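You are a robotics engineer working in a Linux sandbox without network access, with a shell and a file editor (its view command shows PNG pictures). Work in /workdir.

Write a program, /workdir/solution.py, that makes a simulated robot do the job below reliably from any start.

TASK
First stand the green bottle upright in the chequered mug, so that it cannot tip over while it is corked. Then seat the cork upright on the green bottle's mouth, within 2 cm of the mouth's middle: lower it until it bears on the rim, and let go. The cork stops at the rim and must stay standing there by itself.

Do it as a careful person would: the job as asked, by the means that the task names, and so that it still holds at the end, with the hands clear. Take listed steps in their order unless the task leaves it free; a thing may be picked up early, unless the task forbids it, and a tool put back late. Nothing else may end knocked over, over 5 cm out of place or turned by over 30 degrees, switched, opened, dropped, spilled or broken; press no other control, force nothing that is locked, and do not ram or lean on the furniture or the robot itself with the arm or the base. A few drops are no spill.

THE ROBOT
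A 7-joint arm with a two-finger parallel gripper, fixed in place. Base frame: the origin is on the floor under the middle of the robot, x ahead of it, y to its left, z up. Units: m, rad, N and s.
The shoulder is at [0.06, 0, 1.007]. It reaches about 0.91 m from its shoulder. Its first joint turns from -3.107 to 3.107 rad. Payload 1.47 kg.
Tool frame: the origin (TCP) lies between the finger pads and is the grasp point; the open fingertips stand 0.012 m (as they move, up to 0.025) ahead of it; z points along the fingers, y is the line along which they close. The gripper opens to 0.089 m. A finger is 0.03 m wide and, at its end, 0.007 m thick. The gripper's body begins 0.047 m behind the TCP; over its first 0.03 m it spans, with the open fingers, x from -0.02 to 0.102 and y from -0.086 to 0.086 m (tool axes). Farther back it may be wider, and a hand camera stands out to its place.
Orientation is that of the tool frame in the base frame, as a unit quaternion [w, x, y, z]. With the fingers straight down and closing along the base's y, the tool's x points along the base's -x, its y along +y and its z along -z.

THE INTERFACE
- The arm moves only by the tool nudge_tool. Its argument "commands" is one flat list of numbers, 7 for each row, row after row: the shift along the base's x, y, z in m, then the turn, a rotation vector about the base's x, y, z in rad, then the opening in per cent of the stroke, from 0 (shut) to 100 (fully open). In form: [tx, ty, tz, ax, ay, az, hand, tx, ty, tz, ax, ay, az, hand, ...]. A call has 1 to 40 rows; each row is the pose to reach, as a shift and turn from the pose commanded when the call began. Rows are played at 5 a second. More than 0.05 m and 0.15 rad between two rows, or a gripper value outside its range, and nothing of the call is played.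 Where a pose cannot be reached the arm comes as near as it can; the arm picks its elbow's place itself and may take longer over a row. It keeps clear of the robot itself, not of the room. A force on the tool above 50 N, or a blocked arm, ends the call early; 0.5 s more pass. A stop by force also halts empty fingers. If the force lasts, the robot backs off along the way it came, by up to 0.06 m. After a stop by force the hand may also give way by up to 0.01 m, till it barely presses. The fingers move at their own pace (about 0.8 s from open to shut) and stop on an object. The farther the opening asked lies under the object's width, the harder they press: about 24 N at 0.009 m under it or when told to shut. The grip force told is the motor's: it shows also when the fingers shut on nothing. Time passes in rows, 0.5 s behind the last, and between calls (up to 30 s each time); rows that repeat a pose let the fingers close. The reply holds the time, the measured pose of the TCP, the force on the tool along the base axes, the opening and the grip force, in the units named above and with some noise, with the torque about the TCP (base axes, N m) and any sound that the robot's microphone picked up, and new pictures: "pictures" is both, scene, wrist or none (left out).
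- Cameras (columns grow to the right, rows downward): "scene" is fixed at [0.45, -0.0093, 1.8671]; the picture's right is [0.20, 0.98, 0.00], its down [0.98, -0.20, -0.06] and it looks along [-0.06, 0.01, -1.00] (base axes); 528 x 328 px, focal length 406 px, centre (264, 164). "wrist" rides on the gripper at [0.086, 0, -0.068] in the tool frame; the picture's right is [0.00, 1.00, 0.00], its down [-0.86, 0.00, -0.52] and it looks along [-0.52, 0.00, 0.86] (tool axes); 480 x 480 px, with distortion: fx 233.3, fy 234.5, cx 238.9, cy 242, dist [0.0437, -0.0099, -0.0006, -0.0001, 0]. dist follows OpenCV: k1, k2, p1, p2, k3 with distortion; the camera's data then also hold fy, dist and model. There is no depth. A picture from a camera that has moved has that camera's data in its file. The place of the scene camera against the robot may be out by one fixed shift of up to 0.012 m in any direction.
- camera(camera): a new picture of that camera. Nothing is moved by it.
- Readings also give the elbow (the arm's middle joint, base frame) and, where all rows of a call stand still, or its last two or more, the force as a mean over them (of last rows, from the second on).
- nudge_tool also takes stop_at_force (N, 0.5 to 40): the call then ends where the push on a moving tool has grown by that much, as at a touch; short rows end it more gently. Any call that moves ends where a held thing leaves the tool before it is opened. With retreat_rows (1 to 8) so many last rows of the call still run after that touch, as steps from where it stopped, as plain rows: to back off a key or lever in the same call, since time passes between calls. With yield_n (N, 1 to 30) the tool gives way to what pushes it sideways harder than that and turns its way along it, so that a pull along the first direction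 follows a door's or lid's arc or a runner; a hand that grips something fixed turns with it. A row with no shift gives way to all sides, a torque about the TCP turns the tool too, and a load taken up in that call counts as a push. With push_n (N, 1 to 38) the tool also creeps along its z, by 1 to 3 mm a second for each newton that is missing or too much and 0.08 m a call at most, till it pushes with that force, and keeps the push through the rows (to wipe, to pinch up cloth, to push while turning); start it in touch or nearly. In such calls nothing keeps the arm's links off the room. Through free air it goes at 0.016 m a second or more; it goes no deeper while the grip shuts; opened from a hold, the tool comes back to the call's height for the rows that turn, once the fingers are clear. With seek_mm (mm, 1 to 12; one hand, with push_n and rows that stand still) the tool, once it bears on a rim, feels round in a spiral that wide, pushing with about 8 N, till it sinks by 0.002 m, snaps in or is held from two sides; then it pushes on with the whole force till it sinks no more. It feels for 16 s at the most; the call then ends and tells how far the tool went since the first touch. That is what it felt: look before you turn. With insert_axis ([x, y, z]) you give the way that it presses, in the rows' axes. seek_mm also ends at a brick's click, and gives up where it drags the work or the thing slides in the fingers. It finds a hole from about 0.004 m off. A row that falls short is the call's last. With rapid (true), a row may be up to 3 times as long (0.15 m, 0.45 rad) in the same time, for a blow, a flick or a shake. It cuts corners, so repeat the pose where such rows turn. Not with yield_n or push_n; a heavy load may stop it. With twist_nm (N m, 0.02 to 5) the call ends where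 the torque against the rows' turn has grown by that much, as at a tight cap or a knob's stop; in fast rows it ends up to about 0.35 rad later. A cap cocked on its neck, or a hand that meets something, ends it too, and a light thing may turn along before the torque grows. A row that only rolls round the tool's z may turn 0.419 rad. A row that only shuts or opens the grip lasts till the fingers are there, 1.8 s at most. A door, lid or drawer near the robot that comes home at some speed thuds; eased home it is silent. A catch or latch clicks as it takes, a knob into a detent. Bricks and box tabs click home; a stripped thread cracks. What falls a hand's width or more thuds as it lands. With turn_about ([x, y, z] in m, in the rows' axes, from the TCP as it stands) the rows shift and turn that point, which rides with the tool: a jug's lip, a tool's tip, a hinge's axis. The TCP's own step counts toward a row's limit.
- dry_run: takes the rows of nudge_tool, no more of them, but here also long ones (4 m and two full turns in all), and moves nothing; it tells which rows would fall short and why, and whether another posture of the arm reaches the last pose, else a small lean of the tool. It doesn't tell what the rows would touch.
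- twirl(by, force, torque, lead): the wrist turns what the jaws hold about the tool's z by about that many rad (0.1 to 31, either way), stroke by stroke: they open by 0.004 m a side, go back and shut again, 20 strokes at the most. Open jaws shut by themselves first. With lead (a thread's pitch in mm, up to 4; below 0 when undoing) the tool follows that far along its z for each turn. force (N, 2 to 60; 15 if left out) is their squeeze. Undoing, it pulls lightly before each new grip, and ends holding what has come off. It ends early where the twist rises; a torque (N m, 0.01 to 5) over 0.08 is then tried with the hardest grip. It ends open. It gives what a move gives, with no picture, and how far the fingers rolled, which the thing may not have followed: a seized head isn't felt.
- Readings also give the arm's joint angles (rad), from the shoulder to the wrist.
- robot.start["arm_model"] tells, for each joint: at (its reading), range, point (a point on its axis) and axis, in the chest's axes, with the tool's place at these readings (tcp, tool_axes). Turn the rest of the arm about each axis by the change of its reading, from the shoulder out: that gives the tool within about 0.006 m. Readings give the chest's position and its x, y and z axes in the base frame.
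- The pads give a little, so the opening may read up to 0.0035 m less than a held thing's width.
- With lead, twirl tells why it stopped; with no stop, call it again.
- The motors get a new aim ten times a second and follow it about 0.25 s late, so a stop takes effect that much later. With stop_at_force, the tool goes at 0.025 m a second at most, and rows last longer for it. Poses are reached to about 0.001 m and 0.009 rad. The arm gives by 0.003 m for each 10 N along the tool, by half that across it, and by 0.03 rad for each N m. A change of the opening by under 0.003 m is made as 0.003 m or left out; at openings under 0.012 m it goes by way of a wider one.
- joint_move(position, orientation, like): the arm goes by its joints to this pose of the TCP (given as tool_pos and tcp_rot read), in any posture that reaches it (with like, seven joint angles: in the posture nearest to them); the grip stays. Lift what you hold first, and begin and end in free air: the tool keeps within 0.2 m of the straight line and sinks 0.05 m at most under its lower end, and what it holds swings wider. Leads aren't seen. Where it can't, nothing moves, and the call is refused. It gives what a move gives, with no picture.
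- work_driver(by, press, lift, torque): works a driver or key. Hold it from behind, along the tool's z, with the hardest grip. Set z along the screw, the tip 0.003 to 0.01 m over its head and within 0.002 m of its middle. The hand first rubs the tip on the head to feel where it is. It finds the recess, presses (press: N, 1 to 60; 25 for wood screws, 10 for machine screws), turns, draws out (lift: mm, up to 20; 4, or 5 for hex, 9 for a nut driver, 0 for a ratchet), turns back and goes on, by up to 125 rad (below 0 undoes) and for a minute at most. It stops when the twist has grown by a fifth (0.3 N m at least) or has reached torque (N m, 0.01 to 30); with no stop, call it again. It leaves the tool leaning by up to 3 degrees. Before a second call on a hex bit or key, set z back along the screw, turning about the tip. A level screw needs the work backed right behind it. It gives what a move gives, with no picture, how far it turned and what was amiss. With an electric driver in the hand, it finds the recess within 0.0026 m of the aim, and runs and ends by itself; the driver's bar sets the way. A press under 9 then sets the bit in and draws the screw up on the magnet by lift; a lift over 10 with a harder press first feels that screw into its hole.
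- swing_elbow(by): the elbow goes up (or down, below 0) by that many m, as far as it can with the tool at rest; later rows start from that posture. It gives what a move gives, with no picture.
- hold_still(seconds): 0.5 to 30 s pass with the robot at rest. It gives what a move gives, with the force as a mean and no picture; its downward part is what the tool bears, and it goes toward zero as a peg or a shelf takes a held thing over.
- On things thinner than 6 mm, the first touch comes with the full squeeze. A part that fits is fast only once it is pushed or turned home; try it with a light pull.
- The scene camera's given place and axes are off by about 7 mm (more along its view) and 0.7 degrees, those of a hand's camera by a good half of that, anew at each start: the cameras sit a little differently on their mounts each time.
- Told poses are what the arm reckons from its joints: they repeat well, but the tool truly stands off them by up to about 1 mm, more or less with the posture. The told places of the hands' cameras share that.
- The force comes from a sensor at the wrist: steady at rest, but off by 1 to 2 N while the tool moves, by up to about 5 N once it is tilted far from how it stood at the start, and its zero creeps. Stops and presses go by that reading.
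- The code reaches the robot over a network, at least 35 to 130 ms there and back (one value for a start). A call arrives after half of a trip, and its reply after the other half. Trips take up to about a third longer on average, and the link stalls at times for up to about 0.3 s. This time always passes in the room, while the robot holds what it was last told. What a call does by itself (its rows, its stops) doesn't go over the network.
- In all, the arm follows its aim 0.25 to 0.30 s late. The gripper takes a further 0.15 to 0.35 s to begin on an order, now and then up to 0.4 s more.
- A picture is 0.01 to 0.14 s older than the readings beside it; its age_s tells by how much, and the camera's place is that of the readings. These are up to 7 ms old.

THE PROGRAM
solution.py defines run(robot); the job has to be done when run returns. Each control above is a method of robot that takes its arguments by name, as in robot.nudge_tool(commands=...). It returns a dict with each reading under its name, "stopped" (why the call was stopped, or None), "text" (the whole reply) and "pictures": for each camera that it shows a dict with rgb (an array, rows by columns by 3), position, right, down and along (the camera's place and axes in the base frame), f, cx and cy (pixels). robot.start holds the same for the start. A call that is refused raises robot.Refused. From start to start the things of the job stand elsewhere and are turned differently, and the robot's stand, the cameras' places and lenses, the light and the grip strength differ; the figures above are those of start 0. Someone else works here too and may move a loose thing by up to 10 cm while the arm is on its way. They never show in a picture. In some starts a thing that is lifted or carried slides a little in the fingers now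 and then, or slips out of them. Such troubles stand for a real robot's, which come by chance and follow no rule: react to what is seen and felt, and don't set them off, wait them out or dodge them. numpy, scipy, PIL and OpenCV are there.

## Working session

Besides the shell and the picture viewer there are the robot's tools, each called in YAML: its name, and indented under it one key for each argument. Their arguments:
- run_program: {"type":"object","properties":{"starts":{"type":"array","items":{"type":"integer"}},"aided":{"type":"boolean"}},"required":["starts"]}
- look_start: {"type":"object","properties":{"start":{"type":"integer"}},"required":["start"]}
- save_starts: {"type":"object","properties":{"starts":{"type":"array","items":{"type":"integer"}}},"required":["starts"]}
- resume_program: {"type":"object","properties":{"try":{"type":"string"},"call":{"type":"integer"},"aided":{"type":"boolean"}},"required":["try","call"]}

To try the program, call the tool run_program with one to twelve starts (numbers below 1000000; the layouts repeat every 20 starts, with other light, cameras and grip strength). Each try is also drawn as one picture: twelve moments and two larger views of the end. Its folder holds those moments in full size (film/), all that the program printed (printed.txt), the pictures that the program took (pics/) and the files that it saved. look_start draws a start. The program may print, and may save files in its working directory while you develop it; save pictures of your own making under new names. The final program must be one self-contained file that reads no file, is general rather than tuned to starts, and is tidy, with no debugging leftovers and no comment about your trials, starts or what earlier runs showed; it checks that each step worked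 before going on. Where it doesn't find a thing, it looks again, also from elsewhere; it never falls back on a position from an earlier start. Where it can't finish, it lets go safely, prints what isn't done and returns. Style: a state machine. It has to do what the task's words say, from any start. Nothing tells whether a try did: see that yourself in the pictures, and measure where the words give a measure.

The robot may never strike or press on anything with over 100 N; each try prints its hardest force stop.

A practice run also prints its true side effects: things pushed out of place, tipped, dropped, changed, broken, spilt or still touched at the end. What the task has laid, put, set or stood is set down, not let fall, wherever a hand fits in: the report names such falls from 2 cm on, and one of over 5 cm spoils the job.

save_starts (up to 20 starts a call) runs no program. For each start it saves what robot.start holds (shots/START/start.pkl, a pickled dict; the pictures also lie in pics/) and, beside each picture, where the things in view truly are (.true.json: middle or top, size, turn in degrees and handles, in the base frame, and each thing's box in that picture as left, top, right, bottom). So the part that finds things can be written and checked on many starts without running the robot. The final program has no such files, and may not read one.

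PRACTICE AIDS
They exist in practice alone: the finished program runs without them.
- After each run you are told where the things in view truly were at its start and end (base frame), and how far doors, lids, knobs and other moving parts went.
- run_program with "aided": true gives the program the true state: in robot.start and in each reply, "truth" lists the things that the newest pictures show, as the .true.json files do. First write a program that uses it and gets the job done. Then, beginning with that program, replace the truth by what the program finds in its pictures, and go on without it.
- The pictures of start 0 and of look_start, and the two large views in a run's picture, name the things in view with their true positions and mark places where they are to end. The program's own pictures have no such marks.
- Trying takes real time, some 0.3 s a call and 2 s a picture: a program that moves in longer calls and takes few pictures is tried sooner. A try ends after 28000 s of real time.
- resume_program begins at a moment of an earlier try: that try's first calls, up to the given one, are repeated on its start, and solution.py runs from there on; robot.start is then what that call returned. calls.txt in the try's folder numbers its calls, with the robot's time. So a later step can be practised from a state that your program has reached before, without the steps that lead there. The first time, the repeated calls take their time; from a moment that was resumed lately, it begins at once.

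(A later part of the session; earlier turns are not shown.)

View /workdir/dev/m0.png

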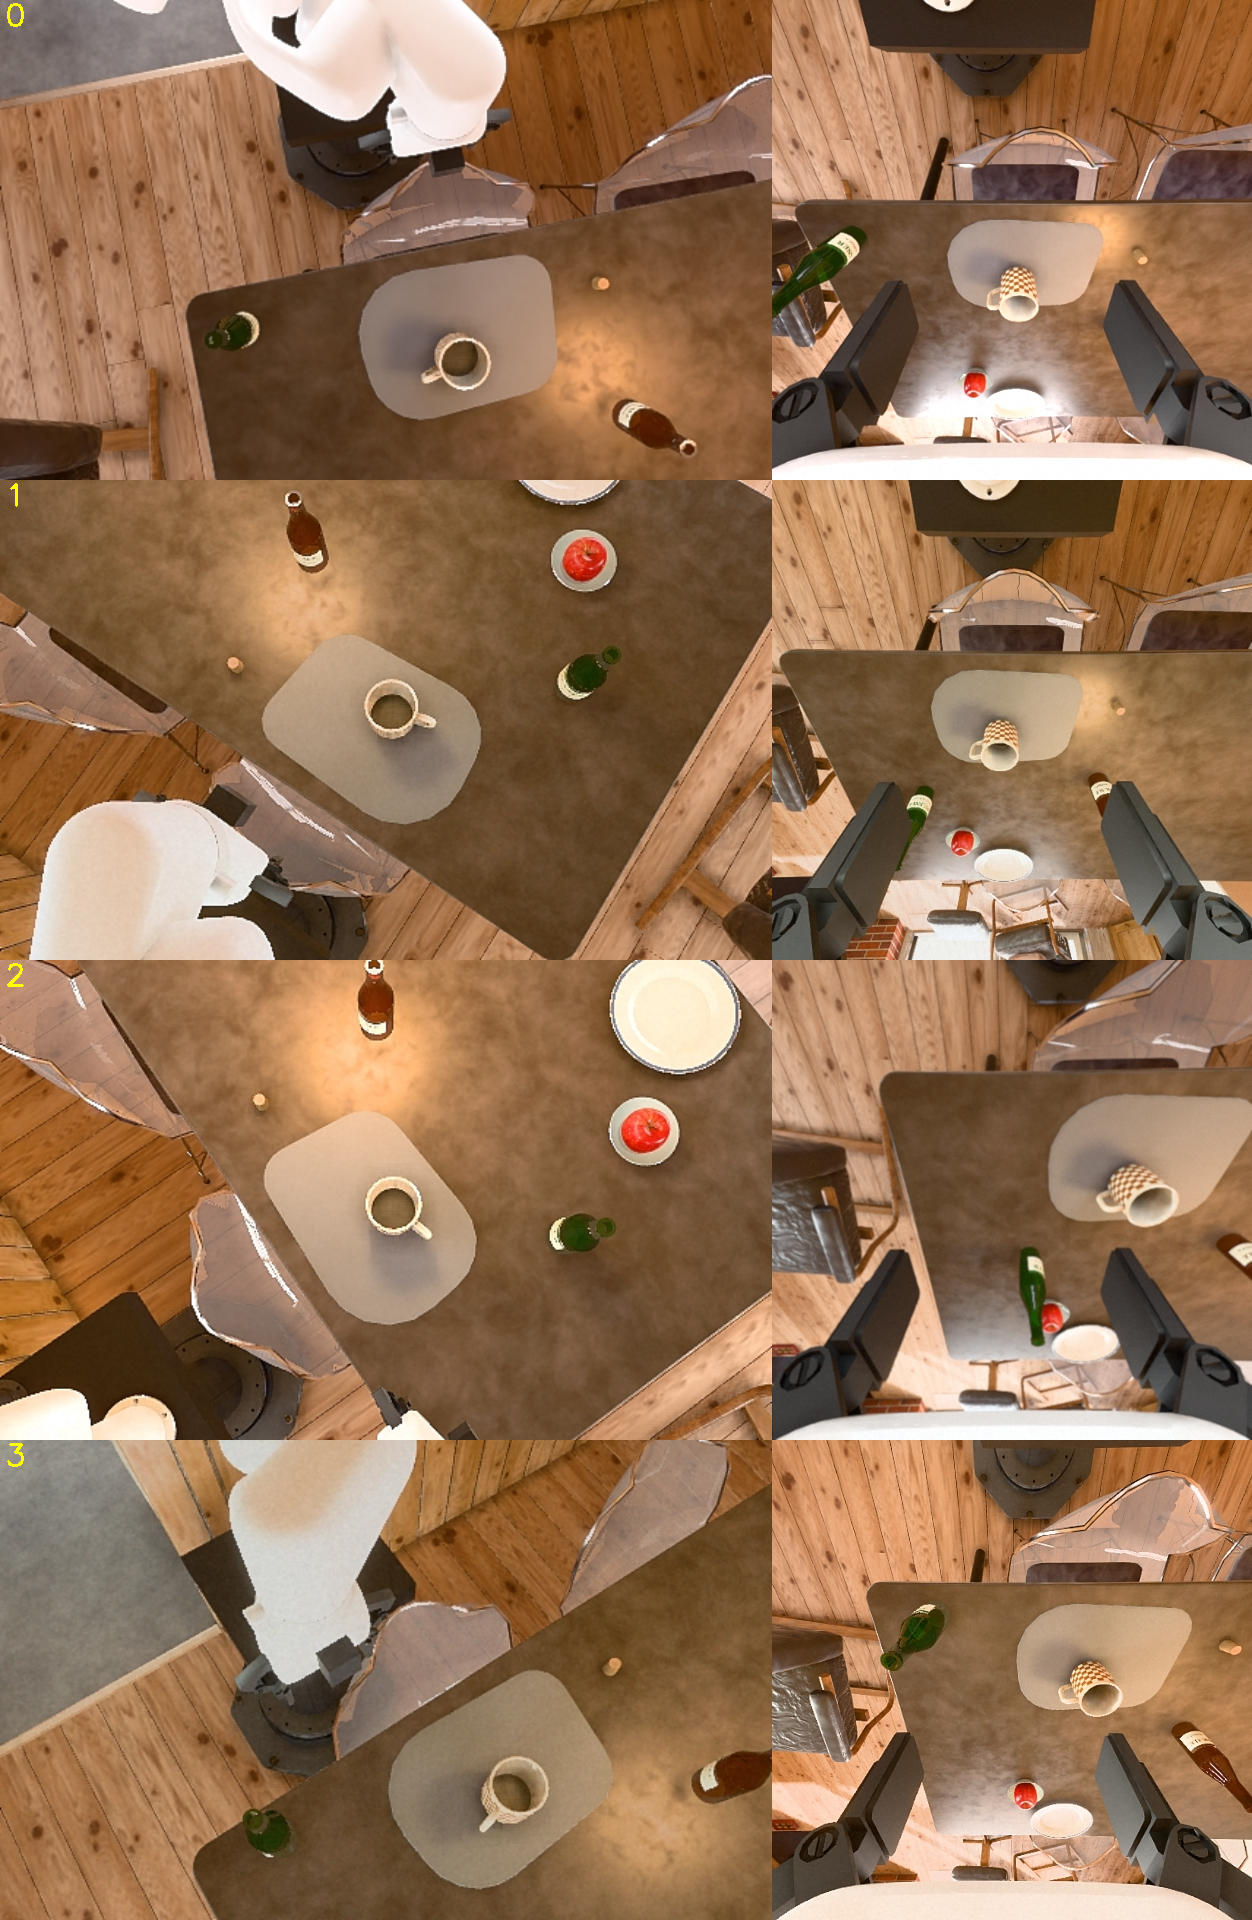

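View /workdir/dev/m1.png

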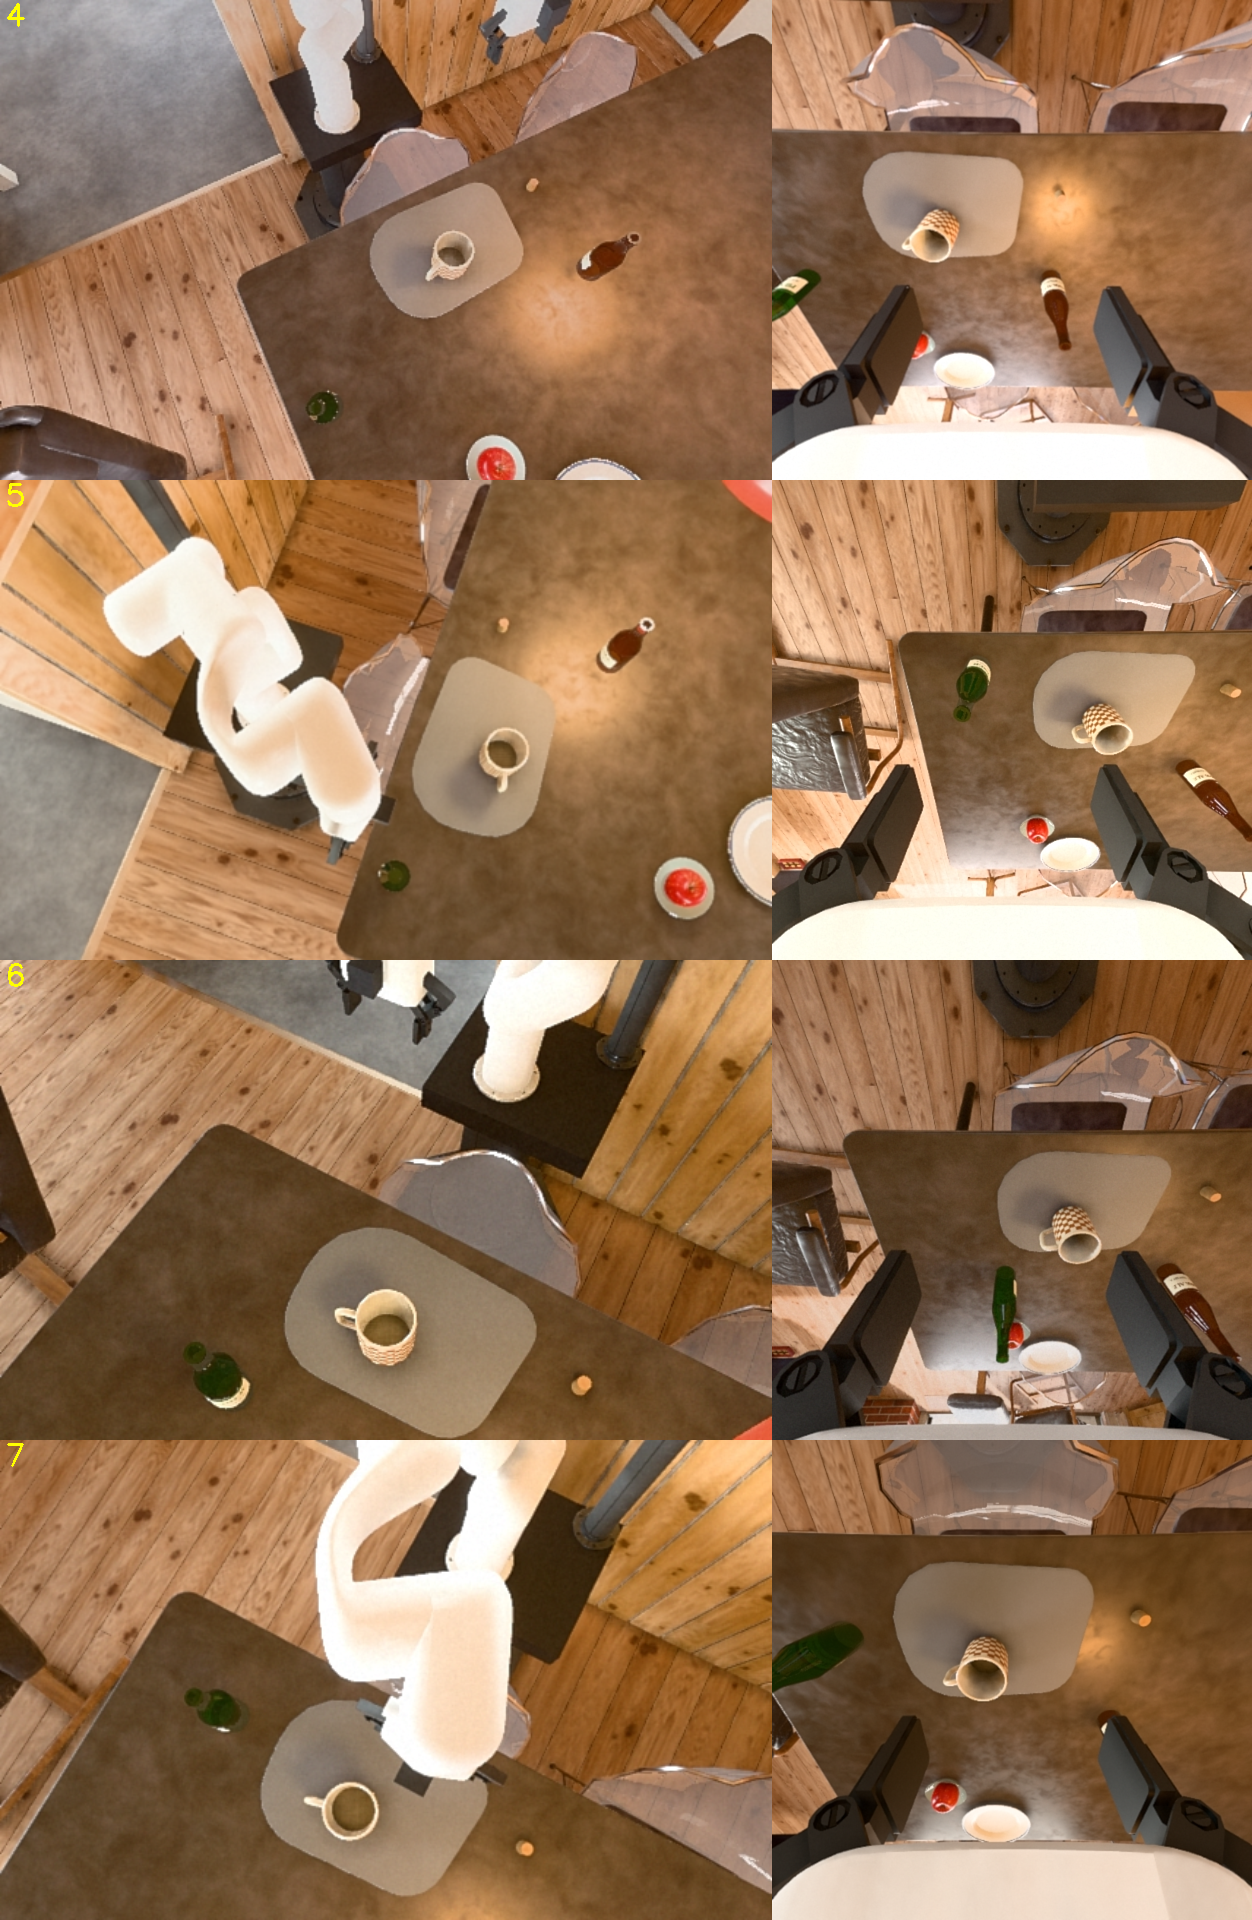

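View /workdir/dev/m3.png

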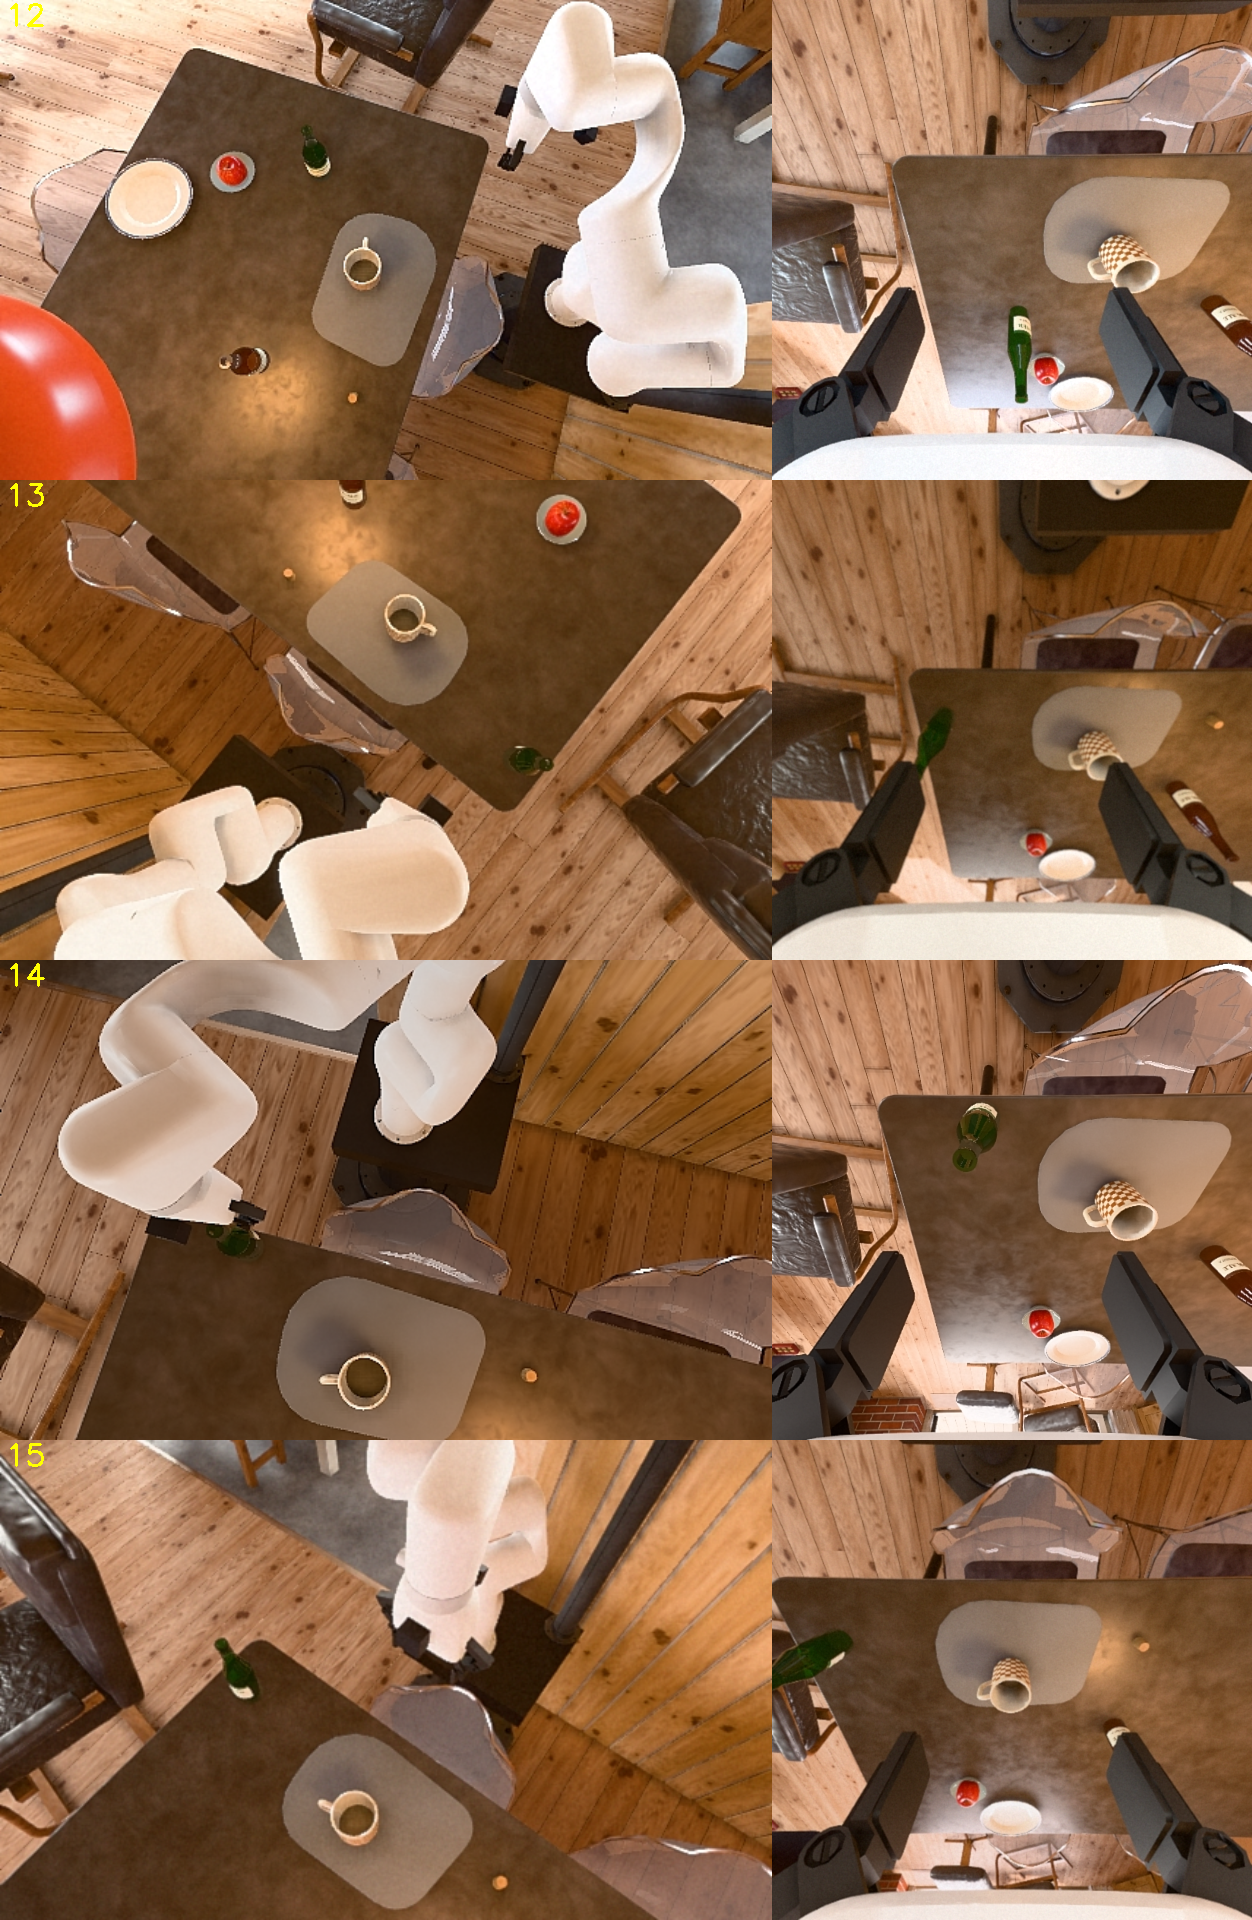

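```bash
cd /workdir; cat > dev/kin.py <<'E'
import pickle,numpy as np
from scipy.spatial.transform import Rotation as Rot
from scipy.optimize import least_squares
d=pickle.load(open('/workdir/shots/0/start.pkl','rb'))
M=d['arm_model']; CH=np.array(d['chest position'])
def fk(q,all=False):
    R=np.eye(3);p=np.zeros(3);pts=[]
    for i in range(7):
        a=np.array(M['axis'][i]);a/=np.linalg.norm(a);c=np.array(M['point'][i])
        pts.append(R@c+p+CH)
        Ri=Rot.from_rotvec(a*(q[i]-M['at'][i])).as_matrix()
        p=p+R@(c-Ri@c);R=R@Ri
    T=R@np.array(M['tcp'])+p+CH; A=R@np.array(M['tool_axes']).T
    return (T,A,pts) if all else (T,A)
lo,hi=np.array(M['range']).T
def ori(yaw,tilt):
    z=np.array([np.sin(tilt)*np.cos(yaw),np.sin(tilt)*np.sin(yaw),-np.cos(tilt)]);y=np.array([-np.sin(yaw),np.cos(yaw),0]);return np.c_[np.cross(y,z),y,z]
def ik(p,A,q0):
    def f(q):
        T,B=fk(q);return np.r_[(T-p)*10,Rot.from_matrix(B@A.T).as_rotvec()*3,(q-q0)*0.01]
    r=least_squares(f,np.clip(q0,lo+.06,hi-.06),bounds=(lo+.05,hi-.05));return r.x,np.linalg.norm(r.fun[:6])
if __name__=='__main__':
    for s in range(20):
        e=pickle.load(open(f'/workdir/shots/{s}/start.pkl','rb'));q=e['joint angles'];w=e['pictures']['wrist']
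        R=Rot.from_quat(e['tcp_rot'],scalar_first=True).as_matrix()
        print(s,q,e['elbow'],np.round(fk(q)[0]-e['tool_pos'],4),w['f'],w['cx'],w['cy'],np.round(R.T@(w['position']-e['tool_pos']),4),np.round(R.T@w['along'],3))
    print(fk(np.zeros(7),True))
E
python3 dev/kin.py
```

```text
0 [1.133, -0.764, -0.414, 2.033, -0.291, 1.817, -2.388] [0.0081, -0.1609, 1.2521] [-0.0004 -0.0001 -0.0003] 233.3 238.9 242.0 [ 0.0863  0.0004 -0.0683] [-0.516  0.     0.857]
1 [1.23, -0.77, -0.501, 1.798, -0.38, 2.019, -2.461] [0.027, -0.1699, 1.2492] [-0.0001  0.0004  0.0003] 233.3 238.9 242.0 [ 0.0869 -0.0005 -0.0681] [-0.517  0.003  0.856]
2 [-0.419, 0.003, -0.014, 1.525, 0.0, 1.613, 2.71] [0.109, -0.0219, 1.3001] [-0.0002 -0.0003  0.0001] 233.3 238.9 242.0 [ 0.0863 -0.0002 -0.0682] [-0.517  0.001  0.856]
3 [-1.808, -0.876, 0.754, 1.747, 0.627, 2.025, 2.182] [0.1418, 0.187, 1.2242] [ 0.0003 -0.      0.    ] 233.3 238.9 242.0 [ 0.0862  0.     -0.0677] [-0.518  0.     0.855]
4 [0.586, -0.105, 0.016, 1.436, 0.002, 1.81, -2.539] [0.078, 0.0129, 1.304] [-0.0001  0.      0.0007] 233.3 238.9 242.0 [ 0.0869 -0.0003 -0.0679] [-0.519 -0.001  0.855]
5 [-0.658, -0.321, 0.091, 1.635, 0.03, 1.827, 2.576] [0.029, 0.0301, 1.3019] [0.0002 0.0006 0.0002] 233.3 238.9 242.0 [ 0.0862  0.0004 -0.0682] [-0.516  0.001  0.857]
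6 [-1.447, -0.724, 0.7, 1.895, 0.456, 1.815, 2.375] [0.0729, 0.1671, 1.253] [ 0.0005  0.0004 -0.0001] 233.3 238.9 242.0 [ 0.0868 -0.0002 -0.068 ] [-0.516  0.001  0.856]
7 [1.55, -0.592, -0.983, 1.808, -0.487, 1.676, -2.536] [0.101, -0.1402, 1.267] [ 0.0004 -0.001   0.0001] 233.3 238.9 242.0 [ 0.0876  0.     -0.0669] [-0.515 -0.     0.857]
8 [-1.47, -0.7, 0.71, 1.862, 0.449, 1.82, 2.374] [0.078, 0.1611, 1.2569] [ 0.0004 -0.0002  0.0003] 233.3 238.9 242.0 [ 0.0865  0.0001 -0.068 ] [-0.516 -0.001  0.856]
9 [-1.513, -0.679, 0.698, 1.639, 0.463, 2.016, 2.414] [0.0851, 0.1541, 1.2599] [-0.      0.0005  0.0002] 233.3 238.9 242.0 [ 0.0865  0.     -0.068 ] [-0.518 -0.001  0.855]
10 [1.527, -0.595, -0.983, 1.772, -0.49, 1.71, -2.581] [0.0969, -0.142, 1.2661] [-0.0001  0.0002  0.    ] 233.3 238.9 242.0 [ 0.0863 -0.0001 -0.0679] [-0.517  0.     0.856]
11 [-1.775, -0.737, 0.759, 1.627, 0.541, 2.033, 2.243] [0.1301, 0.158, 1.2501] [-0.0002  0.0004  0.    ] 233.3 238.9 242.0 [ 0.0864 -0.0003 -0.0681] [-0.518  0.001  0.855]
12 [-1.77, -0.794, 0.754, 1.89, 0.532, 1.848, 2.115] [0.131, 0.1709, 1.2401] [ 0.0001  0.     -0.0001] 233.3 238.9 242.0 [ 0.0869 -0.0003 -0.0681] [-0.517  0.001  0.856]
13 [-0.578, -0.422, -0.014, 1.707, -0.007, 1.855, 2.546] [-0.0011, 0.039, 1.296] [-0.      0.0001 -0.0004] 233.3 238.9 242.0 [ 0.0873  0.     -0.0684] [-0.518 -0.001  0.856]
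14 [-0.695, -0.298, 0.166, 1.796, 0.049, 1.641, 2.609] [0.0371, 0.0299, 1.3019] [ 0.0001  0.0002 -0.0004] 233.3 238.9 242.0 [ 0.0869  0.     -0.068 ] [-0.517 -0.001  0.856]
15 [1.1, -0.52, -0.576, 1.763, -0.283, 1.817, -2.625] [0.0372, -0.1091, 1.283] [ 0.0002 -0.0002 -0.0001] 233.3 238.9 242.0 [ 0.0865 -0.0005 -0.0682] [-0.516  0.001  0.856]
16 [-1.405, -0.763, 0.731, 1.866, 0.504, 1.857, 2.466] [0.066, 0.1781, 1.246] [-0.0001  0.0001  0.0004] 233.3 238.9 242.0 [ 0.0862  0.0001 -0.0683] [-0.518 -0.     0.855]
17 [-1.426, -0.796, 0.742, 1.986, 0.515, 1.775, 2.398] [0.069, 0.1859, 1.2401] [-0.0001 -0.0003  0.0001] 233.3 238.9 242.0 [ 0.0867 -0.0002 -0.0682] [-0.517 -0.     0.856]
18 [1.234, -0.419, -0.492, 1.667, -0.201, 1.845, -2.416] [0.058, -0.081, 1.2931] [-0.0003 -0.0002 -0.0006] 233.3 238.9 242.0 [ 0.0863 -0.0001 -0.068 ] [-0.517  0.     0.856]
19 [-0.894, -0.052, -0.103, 1.655, -0.007, 1.539, 2.142] [0.0788, -0.0321, 1.302] [ 0.0001  0.     -0.    ] 233.3 238.9 242.0 [ 0.0846  0.0001 -0.0643] [-0.517 -0.001  0.856]
(array([-4.09665325e-02, -1.44164073e-04,  1.88949750e+00]), array([[-1.00000536e+00, -6.72763489e-05,  5.59602455e-05],
       [ 7.06326993e-05, -1.00000216e+00, -7.12682547e-05],
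       [ 5.80053104e-05, -6.65043356e-05,  1.00000464e+00]]), [array([ 6.0000e-02, -1.0000e-04,  1.0071e+00]), array([ 6.0000e-02, -1.0000e-04,  1.0071e+00]), array([ 5.99423375e-02, -8.03629830e-05,  1.30009975e+00]), array([ 1.12454999e-01, -6.20379618e-05,  1.30009882e+00]), array([ 3.49618184e-02, -7.92304184e-05,  1.64267468e+00]), array([ 3.49618184e-02, -7.92304184e-05,  1.64267468e+00]), array([-4.09554396e-02, -1.13282492e-04,  1.73969684e+00])])
```

```bash
cd /workdir/dev; cat > reach.py <<'E'
from kin import *
np.set_printoptions(precision=2,suppress=True,linewidth=150)
for r,z in((.38,.95),(.47,.95),(.47,1.08),(.6,1.08),(.7,1.08),(.8,.95),(.8,1.08),(.88,.95),(.7,.78)):
  for tilt in(0,20,35,50,65):
    out=[]
    for dl in(20,35):
        q,e=ik(np.array([.06+r,0,z]),ori(np.radians(dl),np.radians(tilt)),np.array([0,0,0,1.5,0,1.5,2.5]))
        out.append(f'{dl}: e={e:.3f} {q}')
    print(r,z,tilt,' | '.join(out))
E
python3 reach.py
```

```text
0.38 0.95 0 20: e=0.000 [-0.04 -0.28  0.03  2.38  0.01  1.04  2.78] | 35: e=0.000 [-0.   -0.28  0.    2.38  0.    1.04  2.53]
0.38 0.95 20 20: e=0.000 [-0.04 -0.51 -0.02  2.68  0.21  0.66  2.6 ] | 35: e=0.000 [ 0.02 -0.47 -0.12  2.63  0.26  0.73  2.27]
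0.38 0.95 35 20: e=0.000 [ 0.1  -0.63 -0.15  2.87  0.41  0.35  2.39] | 35: e=0.000 [ 0.14 -0.58 -0.28  2.79  0.52  0.51  2.  ]
0.38 0.95 50 20: e=0.000 [-0.06 -0.64  0.09  2.9   1.5   0.29  1.47] | 35: e=0.000 [ 0.11 -0.61 -0.29  2.86  1.13  0.46  1.41]
0.38 0.95 65 20: e=0.000 [-0.48 -0.7   0.37  2.98  2.06  0.68  0.96] | 35: e=0.000 [-0.26 -0.54 -0.1   2.89  1.64  0.8   0.88]
0.47 0.95 0 20: e=0.000 [ 0.    0.02 -0.    2.07  0.    1.05  2.79] | 35: e=0.000 [ 0.    0.02 -0.    2.07 -0.    1.05  2.53]
0.47 0.95 20 20: e=0.000 [-0.02 -0.18 -0.02  2.39  0.22  0.61  2.59] | 35: e=0.000 [-0.   -0.15 -0.07  2.35  0.33  0.69  2.23]
0.47 0.95 35 20: e=0.000 [ 0.11 -0.25 -0.12  2.57  0.64  0.29  2.22] | 35: e=0.000 [ 0.06 -0.21 -0.15  2.49  0.78  0.51  1.82]
0.47 0.95 50 20: e=0.000 [-0.12 -0.25  0.14  2.57  1.69  0.28  1.26] | 35: e=0.000 [-0.04 -0.22 -0.1   2.54  1.39  0.54  1.24]
0.47 0.95 65 20: e=0.000 [-0.37 -0.27  0.27  2.65  2.22  0.57  0.71] | 35: e=0.000 [-0.18 -0.19 -0.07  2.6   1.79  0.77  0.8 ]
0.47 1.08 0 20: e=0.000 [-0.   -0.03  0.    1.75  0.    1.42  2.79] | 35: e=0.000 [-0.   -0.03  0.    1.75 -0.    1.42  2.53]
0.47 1.08 20 20: e=0.000 [-0.04 -0.28 -0.02  2.12  0.16  0.99  2.67] | 35: e=0.000 [-0.01 -0.25 -0.08  2.07  0.23  1.06  2.36]
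0.47 1.08 35 20: e=0.000 [-0.   -0.42 -0.06  2.36  0.34  0.67  2.51] | 35: e=0.000 [ 0.03 -0.37 -0.16  2.27  0.47  0.82  2.15]
0.47 1.08 50 20: e=0.000 [ 0.17 -0.52 -0.2   2.55  0.63  0.34  2.24] | 35: e=0.000 [ 0.1  -0.45 -0.25  2.43  0.83  0.64  1.82]
0.47 1.08 65 20: e=0.000 [-0.17 -0.52  0.12  2.57  1.64  0.4   1.37] | 35: e=0.000 [-0.04 -0.46 -0.17  2.51  1.38  0.68  1.32]
0.6 1.08 0 20: e=0.000 [ 0.02  0.49 -0.04  1.06  0.02  1.59  2.78] | 35: e=0.000 [ 0.    0.49 -0.    1.06  0.    1.59  2.53]
0.6 1.08 20 20: e=0.000 [-0.02  0.16 -0.02  1.63  0.16  1.03  2.69] | 35: e=0.000 [-0.07  0.2  -0.    1.57  0.25  1.11  2.38]
0.6 1.08 35 20: e=0.000 [-0.03  0.02 -0.03  1.92  0.38  0.66  2.5 ] | 35: e=0.000 [-0.08  0.07 -0.03  1.83  0.54  0.84  2.13]
0.6 1.08 50 20: e=0.000 [ 0.01 -0.05 -0.04  2.1   0.87  0.37  2.06] | 35: e=0.000 [-0.07  0.01 -0.06  1.99  0.98  0.68  1.75]
0.6 1.08 65 20: e=0.000 [-0.02 -0.05  0.01  2.13  1.7   0.33  1.28] | 35: e=0.000 [-0.08 -0.01 -0.08  2.08  1.48  0.69  1.3 ]
0.7 1.08 0 20: e=0.398 [-0.    0.92  0.    0.4  -0.    1.74  2.79] | 35: e=0.398 [-0.    0.92  0.    0.4  -0.    1.74  2.53]
0.7 1.08 20 20: e=0.000 [-0.04  0.58 -0.    1.03  0.14  1.21  2.72] | 35: e=0.000 [-0.11  0.65  0.07  0.91  0.18  1.31  2.45]
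0.7 1.08 35 20: e=0.000 [-0.07  0.37  0.02  1.47  0.32  0.76  2.57] | 35: e=0.000 [-0.17  0.43  0.09  1.35  0.44  0.92  2.25]
0.7 1.08 50 20: e=0.000 [-0.14  0.28  0.12  1.72  0.71  0.41  2.21] | 35: e=0.000 [-0.22  0.34  0.13  1.59  0.84  0.68  1.89]
0.7 1.08 65 20: e=0.000 [-0.03  0.26  0.03  1.77  1.55  0.32  1.43] | 35: e=0.000 [-0.19  0.31  0.07  1.7   1.39  0.66  1.41]
0.8 0.95 0 20: e=0.758 [-0.    1.14  0.    0.4  -0.    1.43  2.79] | 35: e=0.758 [-0.    1.14  0.    0.4  -0.    1.43  2.53]
0.8 0.95 20 20: e=0.139 [-0.06  1.17  0.13  0.4   0.    1.22  2.76] | 35: e=0.221 [-0.1   1.17  0.23  0.4   0.    1.25  2.49]
0.8 0.95 35 20: e=0.000 [-0.09  0.86  0.09  1.06  0.26  0.67  2.58] | 35: e=0.000 [-0.18  0.96  0.19  0.87  0.3   0.87  2.29]
0.8 0.95 50 20: e=0.000 [-0.26  0.79  0.35  1.36  0.44  0.24  2.29] | 35: e=0.000 [-0.33  0.86  0.39  1.2   0.57  0.53  1.95]
0.8 0.95 65 20: e=0.000 [-0.04  0.76  0.05  1.33  1.73  0.31  1.21] | 35: e=0.000 [-0.43  0.87  0.53  1.29  1.1   0.41  1.38]
0.8 1.08 0 20: e=1.082 [-0.    0.98  0.    0.4  -0.    1.53  2.79] | 35: e=1.082 [-0.    0.98  0.01  0.4  -0.01  1.53  2.53]
0.8 1.08 20 20: e=0.450 [-0.07  1.    0.14  0.4  -0.    1.33  2.78] | 35: e=0.530 [-0.11  1.    0.24  0.4  -0.    1.35  2.52]
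0.8 1.08 35 20: e=0.001 [-0.09  0.98  0.11  0.48  0.15  1.12  2.71] | 35: e=0.136 [-0.19  1.04  0.41  0.4   0.01  1.21  2.47]
0.8 1.08 50 20: e=0.000 [-0.15  0.66  0.17  1.17  0.43  0.53  2.45] | 35: e=0.000 [-0.26  0.78  0.28  0.96  0.5   0.79  2.17]
0.8 1.08 65 20: e=0.000 [-0.47  0.69  0.66  1.4   0.55  0.12  2.12] | 35: e=0.000 [-0.37  0.71  0.42  1.2   0.92  0.55  1.73]
0.88 0.95 0 20: e=1.359 [-0.    1.18  0.    0.4  -0.    1.28  2.79] | 35: e=1.360 [-0.    1.18  0.01  0.4  -0.01  1.28  2.53]
0.88 0.95 20 20: e=0.765 [-0.06  1.22  0.14  0.4  -0.    1.05  2.76] | 35: e=0.843 [-0.09  1.22  0.23  0.4  -0.    1.09  2.49]
0.88 0.95 35 20: e=0.366 [-0.1   1.26  0.26  0.4  -0.    0.86  2.7 ] | 35: e=0.499 [-0.16  1.27  0.42  0.4  -0.    0.93  2.41]
0.88 0.95 50 20: e=0.038 [-0.13  1.33  0.4   0.4   0.03  0.63  2.58] | 35: e=0.217 [-0.22  1.34  0.64  0.4   0.01  0.77  2.26]
0.88 0.95 65 20: e=0.000 [-0.27  1.2   0.61  0.86  0.34  0.16  2.14] | 35: e=0.022 [-0.26  1.43  0.89  0.4   0.08  0.62  2.01]
0.7 0.78 0 20: e=0.000 [ 0.02  1.06 -0.04  0.95  0.04  1.13  2.78] | 35: e=0.000 [ 0.    1.06 -0.    0.95  0.    1.13  2.53]
0.7 0.78 20 20: e=0.000 [-0.05  0.81  0.04  1.52  0.21  0.49  2.59] | 35: e=0.000 [-0.14  0.84  0.13  1.46  0.22  0.58  2.3 ]
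0.7 0.78 35 20: e=0.000 [-0.31  0.81  0.35  1.74  0.26  0.08  2.4 ] | 35: e=0.000 [-0.42  0.85  0.46  1.66  0.35  0.26  2.03]
0.7 0.78 50 20: e=0.000 [ 0.25  0.8  -0.32  1.66  2.03  0.44  1.05] | 35: e=0.000 [-0.17  0.8   0.12  1.63  1.55  0.45  1.03]
0.7 0.78 65 20: e=0.000 [-0.65  1.14  0.59  1.82 -0.57 -0.61  2.79] | 35: e=0.000 [-0.07  0.82 -0.1   1.69  2.02  0.8   0.67]
```

```bash
cd /workdir; cat > solution.py <<'E'
import numpy as np, pickle, os
from scipy.spatial.transform import Rotation as Rot
np.set_printoptions(precision=4,suppress=True,linewidth=150)
UP=np.array([0,0,1.])
def ori(yaw,tilt):
    z=np.array([np.sin(tilt)*np.cos(yaw),np.sin(tilt)*np.sin(yaw),-np.cos(tilt)]);y=np.array([-np.sin(yaw),np.cos(yaw),0]);return np.c_[np.cross(y,z),y,z]
def az(p): return np.arctan2(p[1],p[0]-.06)
class Arm:
    def __init__(s,robot):
        s.robot=robot;s.r=robot.start;s.hand=100;s.log=[];s.truth={}
        s.take(robot.start)
    def take(s,r):
        if 'tool_pos' in r: s.r=r
        for t in r.get('truth',[]) or []: s.truth[t['name']]=t
        return r
    @property
    def p(s): return np.array(s.r['tool_pos'])
    @property
    def R(s): return Rot.from_quat(s.r['tcp_rot'],scalar_first=True).as_matrix()
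    def say(s,tag):
        r=s.r;print(tag,'t',r['time_s'],s.p,'w',r['gripper_width'],r['grip_force'],'F',r['ft_force'],r['ft_torque'],'q',r['joint angles'],r['stopped'],flush=True)
    def go(s,p,R=None,step=.03,hand=None,hold=1,**kw):
        if hand is not None:s.hand=hand
        d=p-s.p;w=np.zeros(3) if R is None else Rot.from_matrix(R@s.R.T).as_rotvec()
        n=int(max(1,np.ceil(np.linalg.norm(d)/step),np.ceil(np.linalg.norm(w)/.1)))
        rows=[np.r_[d*min(1,k/n),w*min(1,k/n),s.hand] for k in range(1,n+1+hold)]
        s.take(s.robot.nudge_tool(commands=[float(x) for x in np.ravel(rows)],**kw));s.say('go')
        if R is not None: print('   err',s.p-p,Rot.from_matrix(R@s.R.T).as_rotvec())
    def grip(s,h):
        s.hand=h;s.take(s.robot.nudge_tool(commands=[0,0,0,0,0,0,h]*3));s.say('grip')
    def shot(s,tag,cam='wrist'):
        r=s.robot.camera(camera=cam);s.take(r)
        s.log.append(dict(tag=tag,cam=cam,pic=r['pictures'][cam],p=s.p,R=s.R,w=s.r['gripper_width'],truth=dict(s.truth)))
        pickle.dump(s.log,open('log.pkl','wb'))
        print('  shot',tag,{k:(v.get('centre',v.get('top')),v.get('tilt')) for k,v in s.truth.items()})
        return r
def run(robot):
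    a=Arm(robot);print(os.getcwd())
    D=np.radians(30)
    T=a.truth
    p=np.array([.42,0,1.15]);R=ori(D,0)
    r=a.take(robot.joint_move(position=p.tolist(),orientation=Rot.from_matrix(R).as_quat(scalar_first=True).tolist(),like=[0,-.3,0,1.8,0,1.7,2.6]));print(r['text'])
    r=a.shot('home');print(r['text'],r.keys());a.shot('home','scene')
    m=np.array(T['table mug']['top'])
    for yaw,tilt,dz in((30,0,.2),(120,0,.2),(210,0,.2),(120,0,.12),(30,35,.15)):
        a.go(np.r_[m[:2],.85+dz],ori(az(m)+np.radians(yaw),np.radians(tilt)));a.shot('mug')
    a.go(np.r_[m[:2],1.1],ori(az(m)+D,.6))
    b=np.array(T['deposit bottle']['centre'])
    tilt=np.radians(45 if np.hypot(b[0]-.06,b[1])>.72 else 30)
    R=ori(az(b)+D,tilt);g=np.r_[b[:2],.975-.035]
    a.go(g-R[:,2]*.12+UP*.03,R);a.shot('b_pre')
    b=np.array(T['deposit bottle']['centre']);g=np.r_[b[:2],.975-.035]
    a.go(g-R[:,2]*.07,R);a.shot('b_pre2')
    b=np.array(T['deposit bottle']['centre']);g=np.r_[b[:2],.975-.035]
    a.go(g,R,step=.015);a.shot('b_at')
    a.grip(0);a.shot('b_grip')
    a.go(g+UP*.13,R,step=.02,hold=3);a.shot('b_lift')
    m=np.array(T['table mug']['top']);R=ori(az(m)+D,tilt)
    a.go(np.r_[m[:2],g[2]+.13],R,hold=3);a.shot('b_over');a.shot('b_over','scene')
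    m=np.array(T['table mug']['top']);b=np.array(T['deposit bottle']['centre'])
    a.go(a.p+np.r_[(m-b)[:2],0]);
    a.go(a.p-UP*.135,step=.01,stop_at_force=3);a.shot('b_in')
    print(a.r['text'])
    a.take(robot.hold_still(seconds=.6));a.say('still')
    a.grip(70);a.shot('b_rel')
    a.go(a.p-R[:,2]*.09,hand=100,step=.015);a.shot('b_back')
    a.go(np.r_[a.p[:2],1.08])
    c=np.array(T['bottle cork']['centre']);tilt=np.radians(20);R=ori(az(c)+D,tilt)
    a.go(np.r_[c[:2],1.08]-R[:,2]*.05,R);a.shot('c_high')
    c=np.array(T['bottle cork']['centre']);g=np.r_[c[:2],.783]
    a.go(g-R[:,2]*.1,R);a.shot('c_pre')
    c=np.array(T['bottle cork']['centre']);g=np.r_[c[:2],.783]
    a.go(g-R[:,2]*.04,R,hand=60);a.shot('c_pre2')
    a.go(g,R,step=.01,stop_at_force=5);a.shot('c_at')
    a.grip(0);a.shot('c_grip')
    a.go(np.r_[g[:2],1.06],R);a.shot('c_lift')
    b=np.array(T['deposit bottle']['centre']);R=ori(az(b)+D,tilt)
    a.go(np.r_[b[:2],1.06],R);a.shot('c_over')
    b=np.array(T['deposit bottle']['centre']);c=np.array(T['bottle cork']['centre'])
    a.go(a.p+np.r_[(b-c)[:2],b[2]+.1125+.015+.012-c[2]]);a.shot('c_near')
    a.go(a.p-UP*.02,step=.002,stop_at_force=2);a.shot('c_on')
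    a.take(robot.hold_still(seconds=.6));a.say('still')
    a.grip(60);a.shot('c_rel')
    a.go(a.p-R[:,2]*.08,step=.015);a.shot('c_back');a.shot('end','scene')
E
```

```text
(no output)
```

run_program:
  starts: [0]
  aided: true

```text
start 0: the program ran to its end; ended at 83 s after 60 calls; force stops 0; side effects: empty bottle was pushed out of place; picture: runs/002_start0/film.png
truly, at the start (base frame, m): deposit bottle middle [0.5, -0.268, 0.862], turned 175.0 degrees; table mug top [0.63, 0.11, 0.758], turned -75.0 degrees; bottle cork middle [0.55, 0.4, 0.765], turned -90.0 degrees
truly, at the end (base frame, m): deposit bottle middle [0.5, -0.268, 0.862], turned 175.0 degrees; bottle cork middle [0.539, 0.45, 0.765], turned -98.0 degrees; deposit bottle middle [0.631, 0.11, 0.87], turned -108.0 degrees
 F [0.3, -0.1, 0.3] [0.01, 0.04, 0.0] q [-0.147, 0.126, 0.29, 1.73, 0.183, 1.007, 2.484] None
   err [ 0.0002 -0.0007 -0.0001] [-0.0007 -0.0036 -0.0046]
  shot c_over {'deposit bottle': ([0.631, 0.11, 0.87], 0), 'table mug': ([0.63, 0.11, 0.758], None), 'bottle cork': ([0.539, 0.45, 0.765], 0), 'chequered mug': ([0.635, 0.092, 0.802], 0), 'place mat': ([0.596, 0.123, 0.751], 0), 'dining chair': ([0.517, 0.14, 0.404], 0)}
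go t 75.4 [ 0.6836 -0.0859  1.2004] w 0.0 15.0 F [0.3, 0.2, 0.4] [-0.01, 0.04, -0.01] q [-0.325, 0.682, 0.234, 0.466, 0.12, 1.78, 2.306] None
  shot c_near {'deposit bottle': ([0.631, 0.11, 0.87], 0), 'table mug': ([0.63, 0.11, 0.758], None), 'bottle cork': ([0.539, 0.45, 0.765], 0), 'chequered mug': ([0.635, 0.092, 0.802], 0), 'place mat': ([0.596, 0.123, 0.751], 0), 'dining chair': ([0.517, 0.14, 0.404], 0)}
go t 78.5 [ 0.6839 -0.0864  1.1811] w 0.0 15.8 F [0.4, 0.0, 0.5] [-0.02, 0.07, 0.0] q [-0.389, 0.539, 0.279, 0.778, 0.124, 1.616, 2.279] None
  shot c_on {'deposit bottle': ([0.631, 0.11, 0.87], 0), 'table mug': ([0.63, 0.11, 0.758], None), 'bottle cork': ([0.539, 0.45, 0.765], 0), 'chequered mug': ([0.635, 0.092, 0.802], 0), 'place mat': ([0.596, 0.123, 0.751], 0), 'dining chair': ([0.517, 0.14, 0.404], 0)}
still t 79.8 [ 0.684  -0.0863  1.1811] w 0.0 15.5 F [0.3, -0.1, 0.5] [-0.01, 0.05, 0.01] q [-0.389, 0.541, 0.279, 0.778, 0.124, 1.616, 2.279] None
grip t 81.7 [ 0.6839 -0.0863  1.1811] w 0.0531 0.0 F [0.3, 0.0, 0.5] [-0.01, 0.04, 0.0] q [-0.389, 0.541, 0.279, 0.778, 0.124, 1.616, 2.279] None
  shot c_rel {'deposit bottle': ([0.631, 0.11, 0.87], 0), 'table mug': ([0.63, 0.11, 0.758], None), 'bottle cork': ([0.539, 0.45, 0.765], 0), 'chequered mug': ([0.635, 0.092, 0.802], 0), 'place mat': ([0.596, 0.123, 0.751], 0), 'dining chair': ([0.517, 0.14, 0.404], 0)}
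go t 83.0 [ 0.674  -0.0927  1.2098] w 0.0531 0.0 F [0.2, 0.0, 0.1] [0.0, 0.02, -0.02] q [-0.337, 0.717, 0.278, 0.368, 0.084, 1.845, 2.311] None
  shot c_back {'deposit bottle': ([0.631, 0.11, 0.87], 0), 'table mug': ([0.63, 0.11, 0.758], None), 'bottle cork': ([0.539, 0.45, 0.765], 0), 'chequered mug': ([0.635, 0.092, 0.802], 0), 'place mat': ([0.596, 0.123, 0.751], 0), 'dining chair': ([0.517, 0.14, 0.404], 0)}
  shot end {'deposit bottle': ([0.631, 0.11, 0.87], 0), 'table mug': ([0.63, 0.11, 0.758], None), 'bottle cork': ([0.539, 0.45, 0.765], 0), 'chequered mug': ([0.635, 0.092, 0.802], 0), 'place mat': ([0.596, 0.123, 0.751], 0), 'dining chair': ([0.517, 0.14, 0.404], 0)}
```

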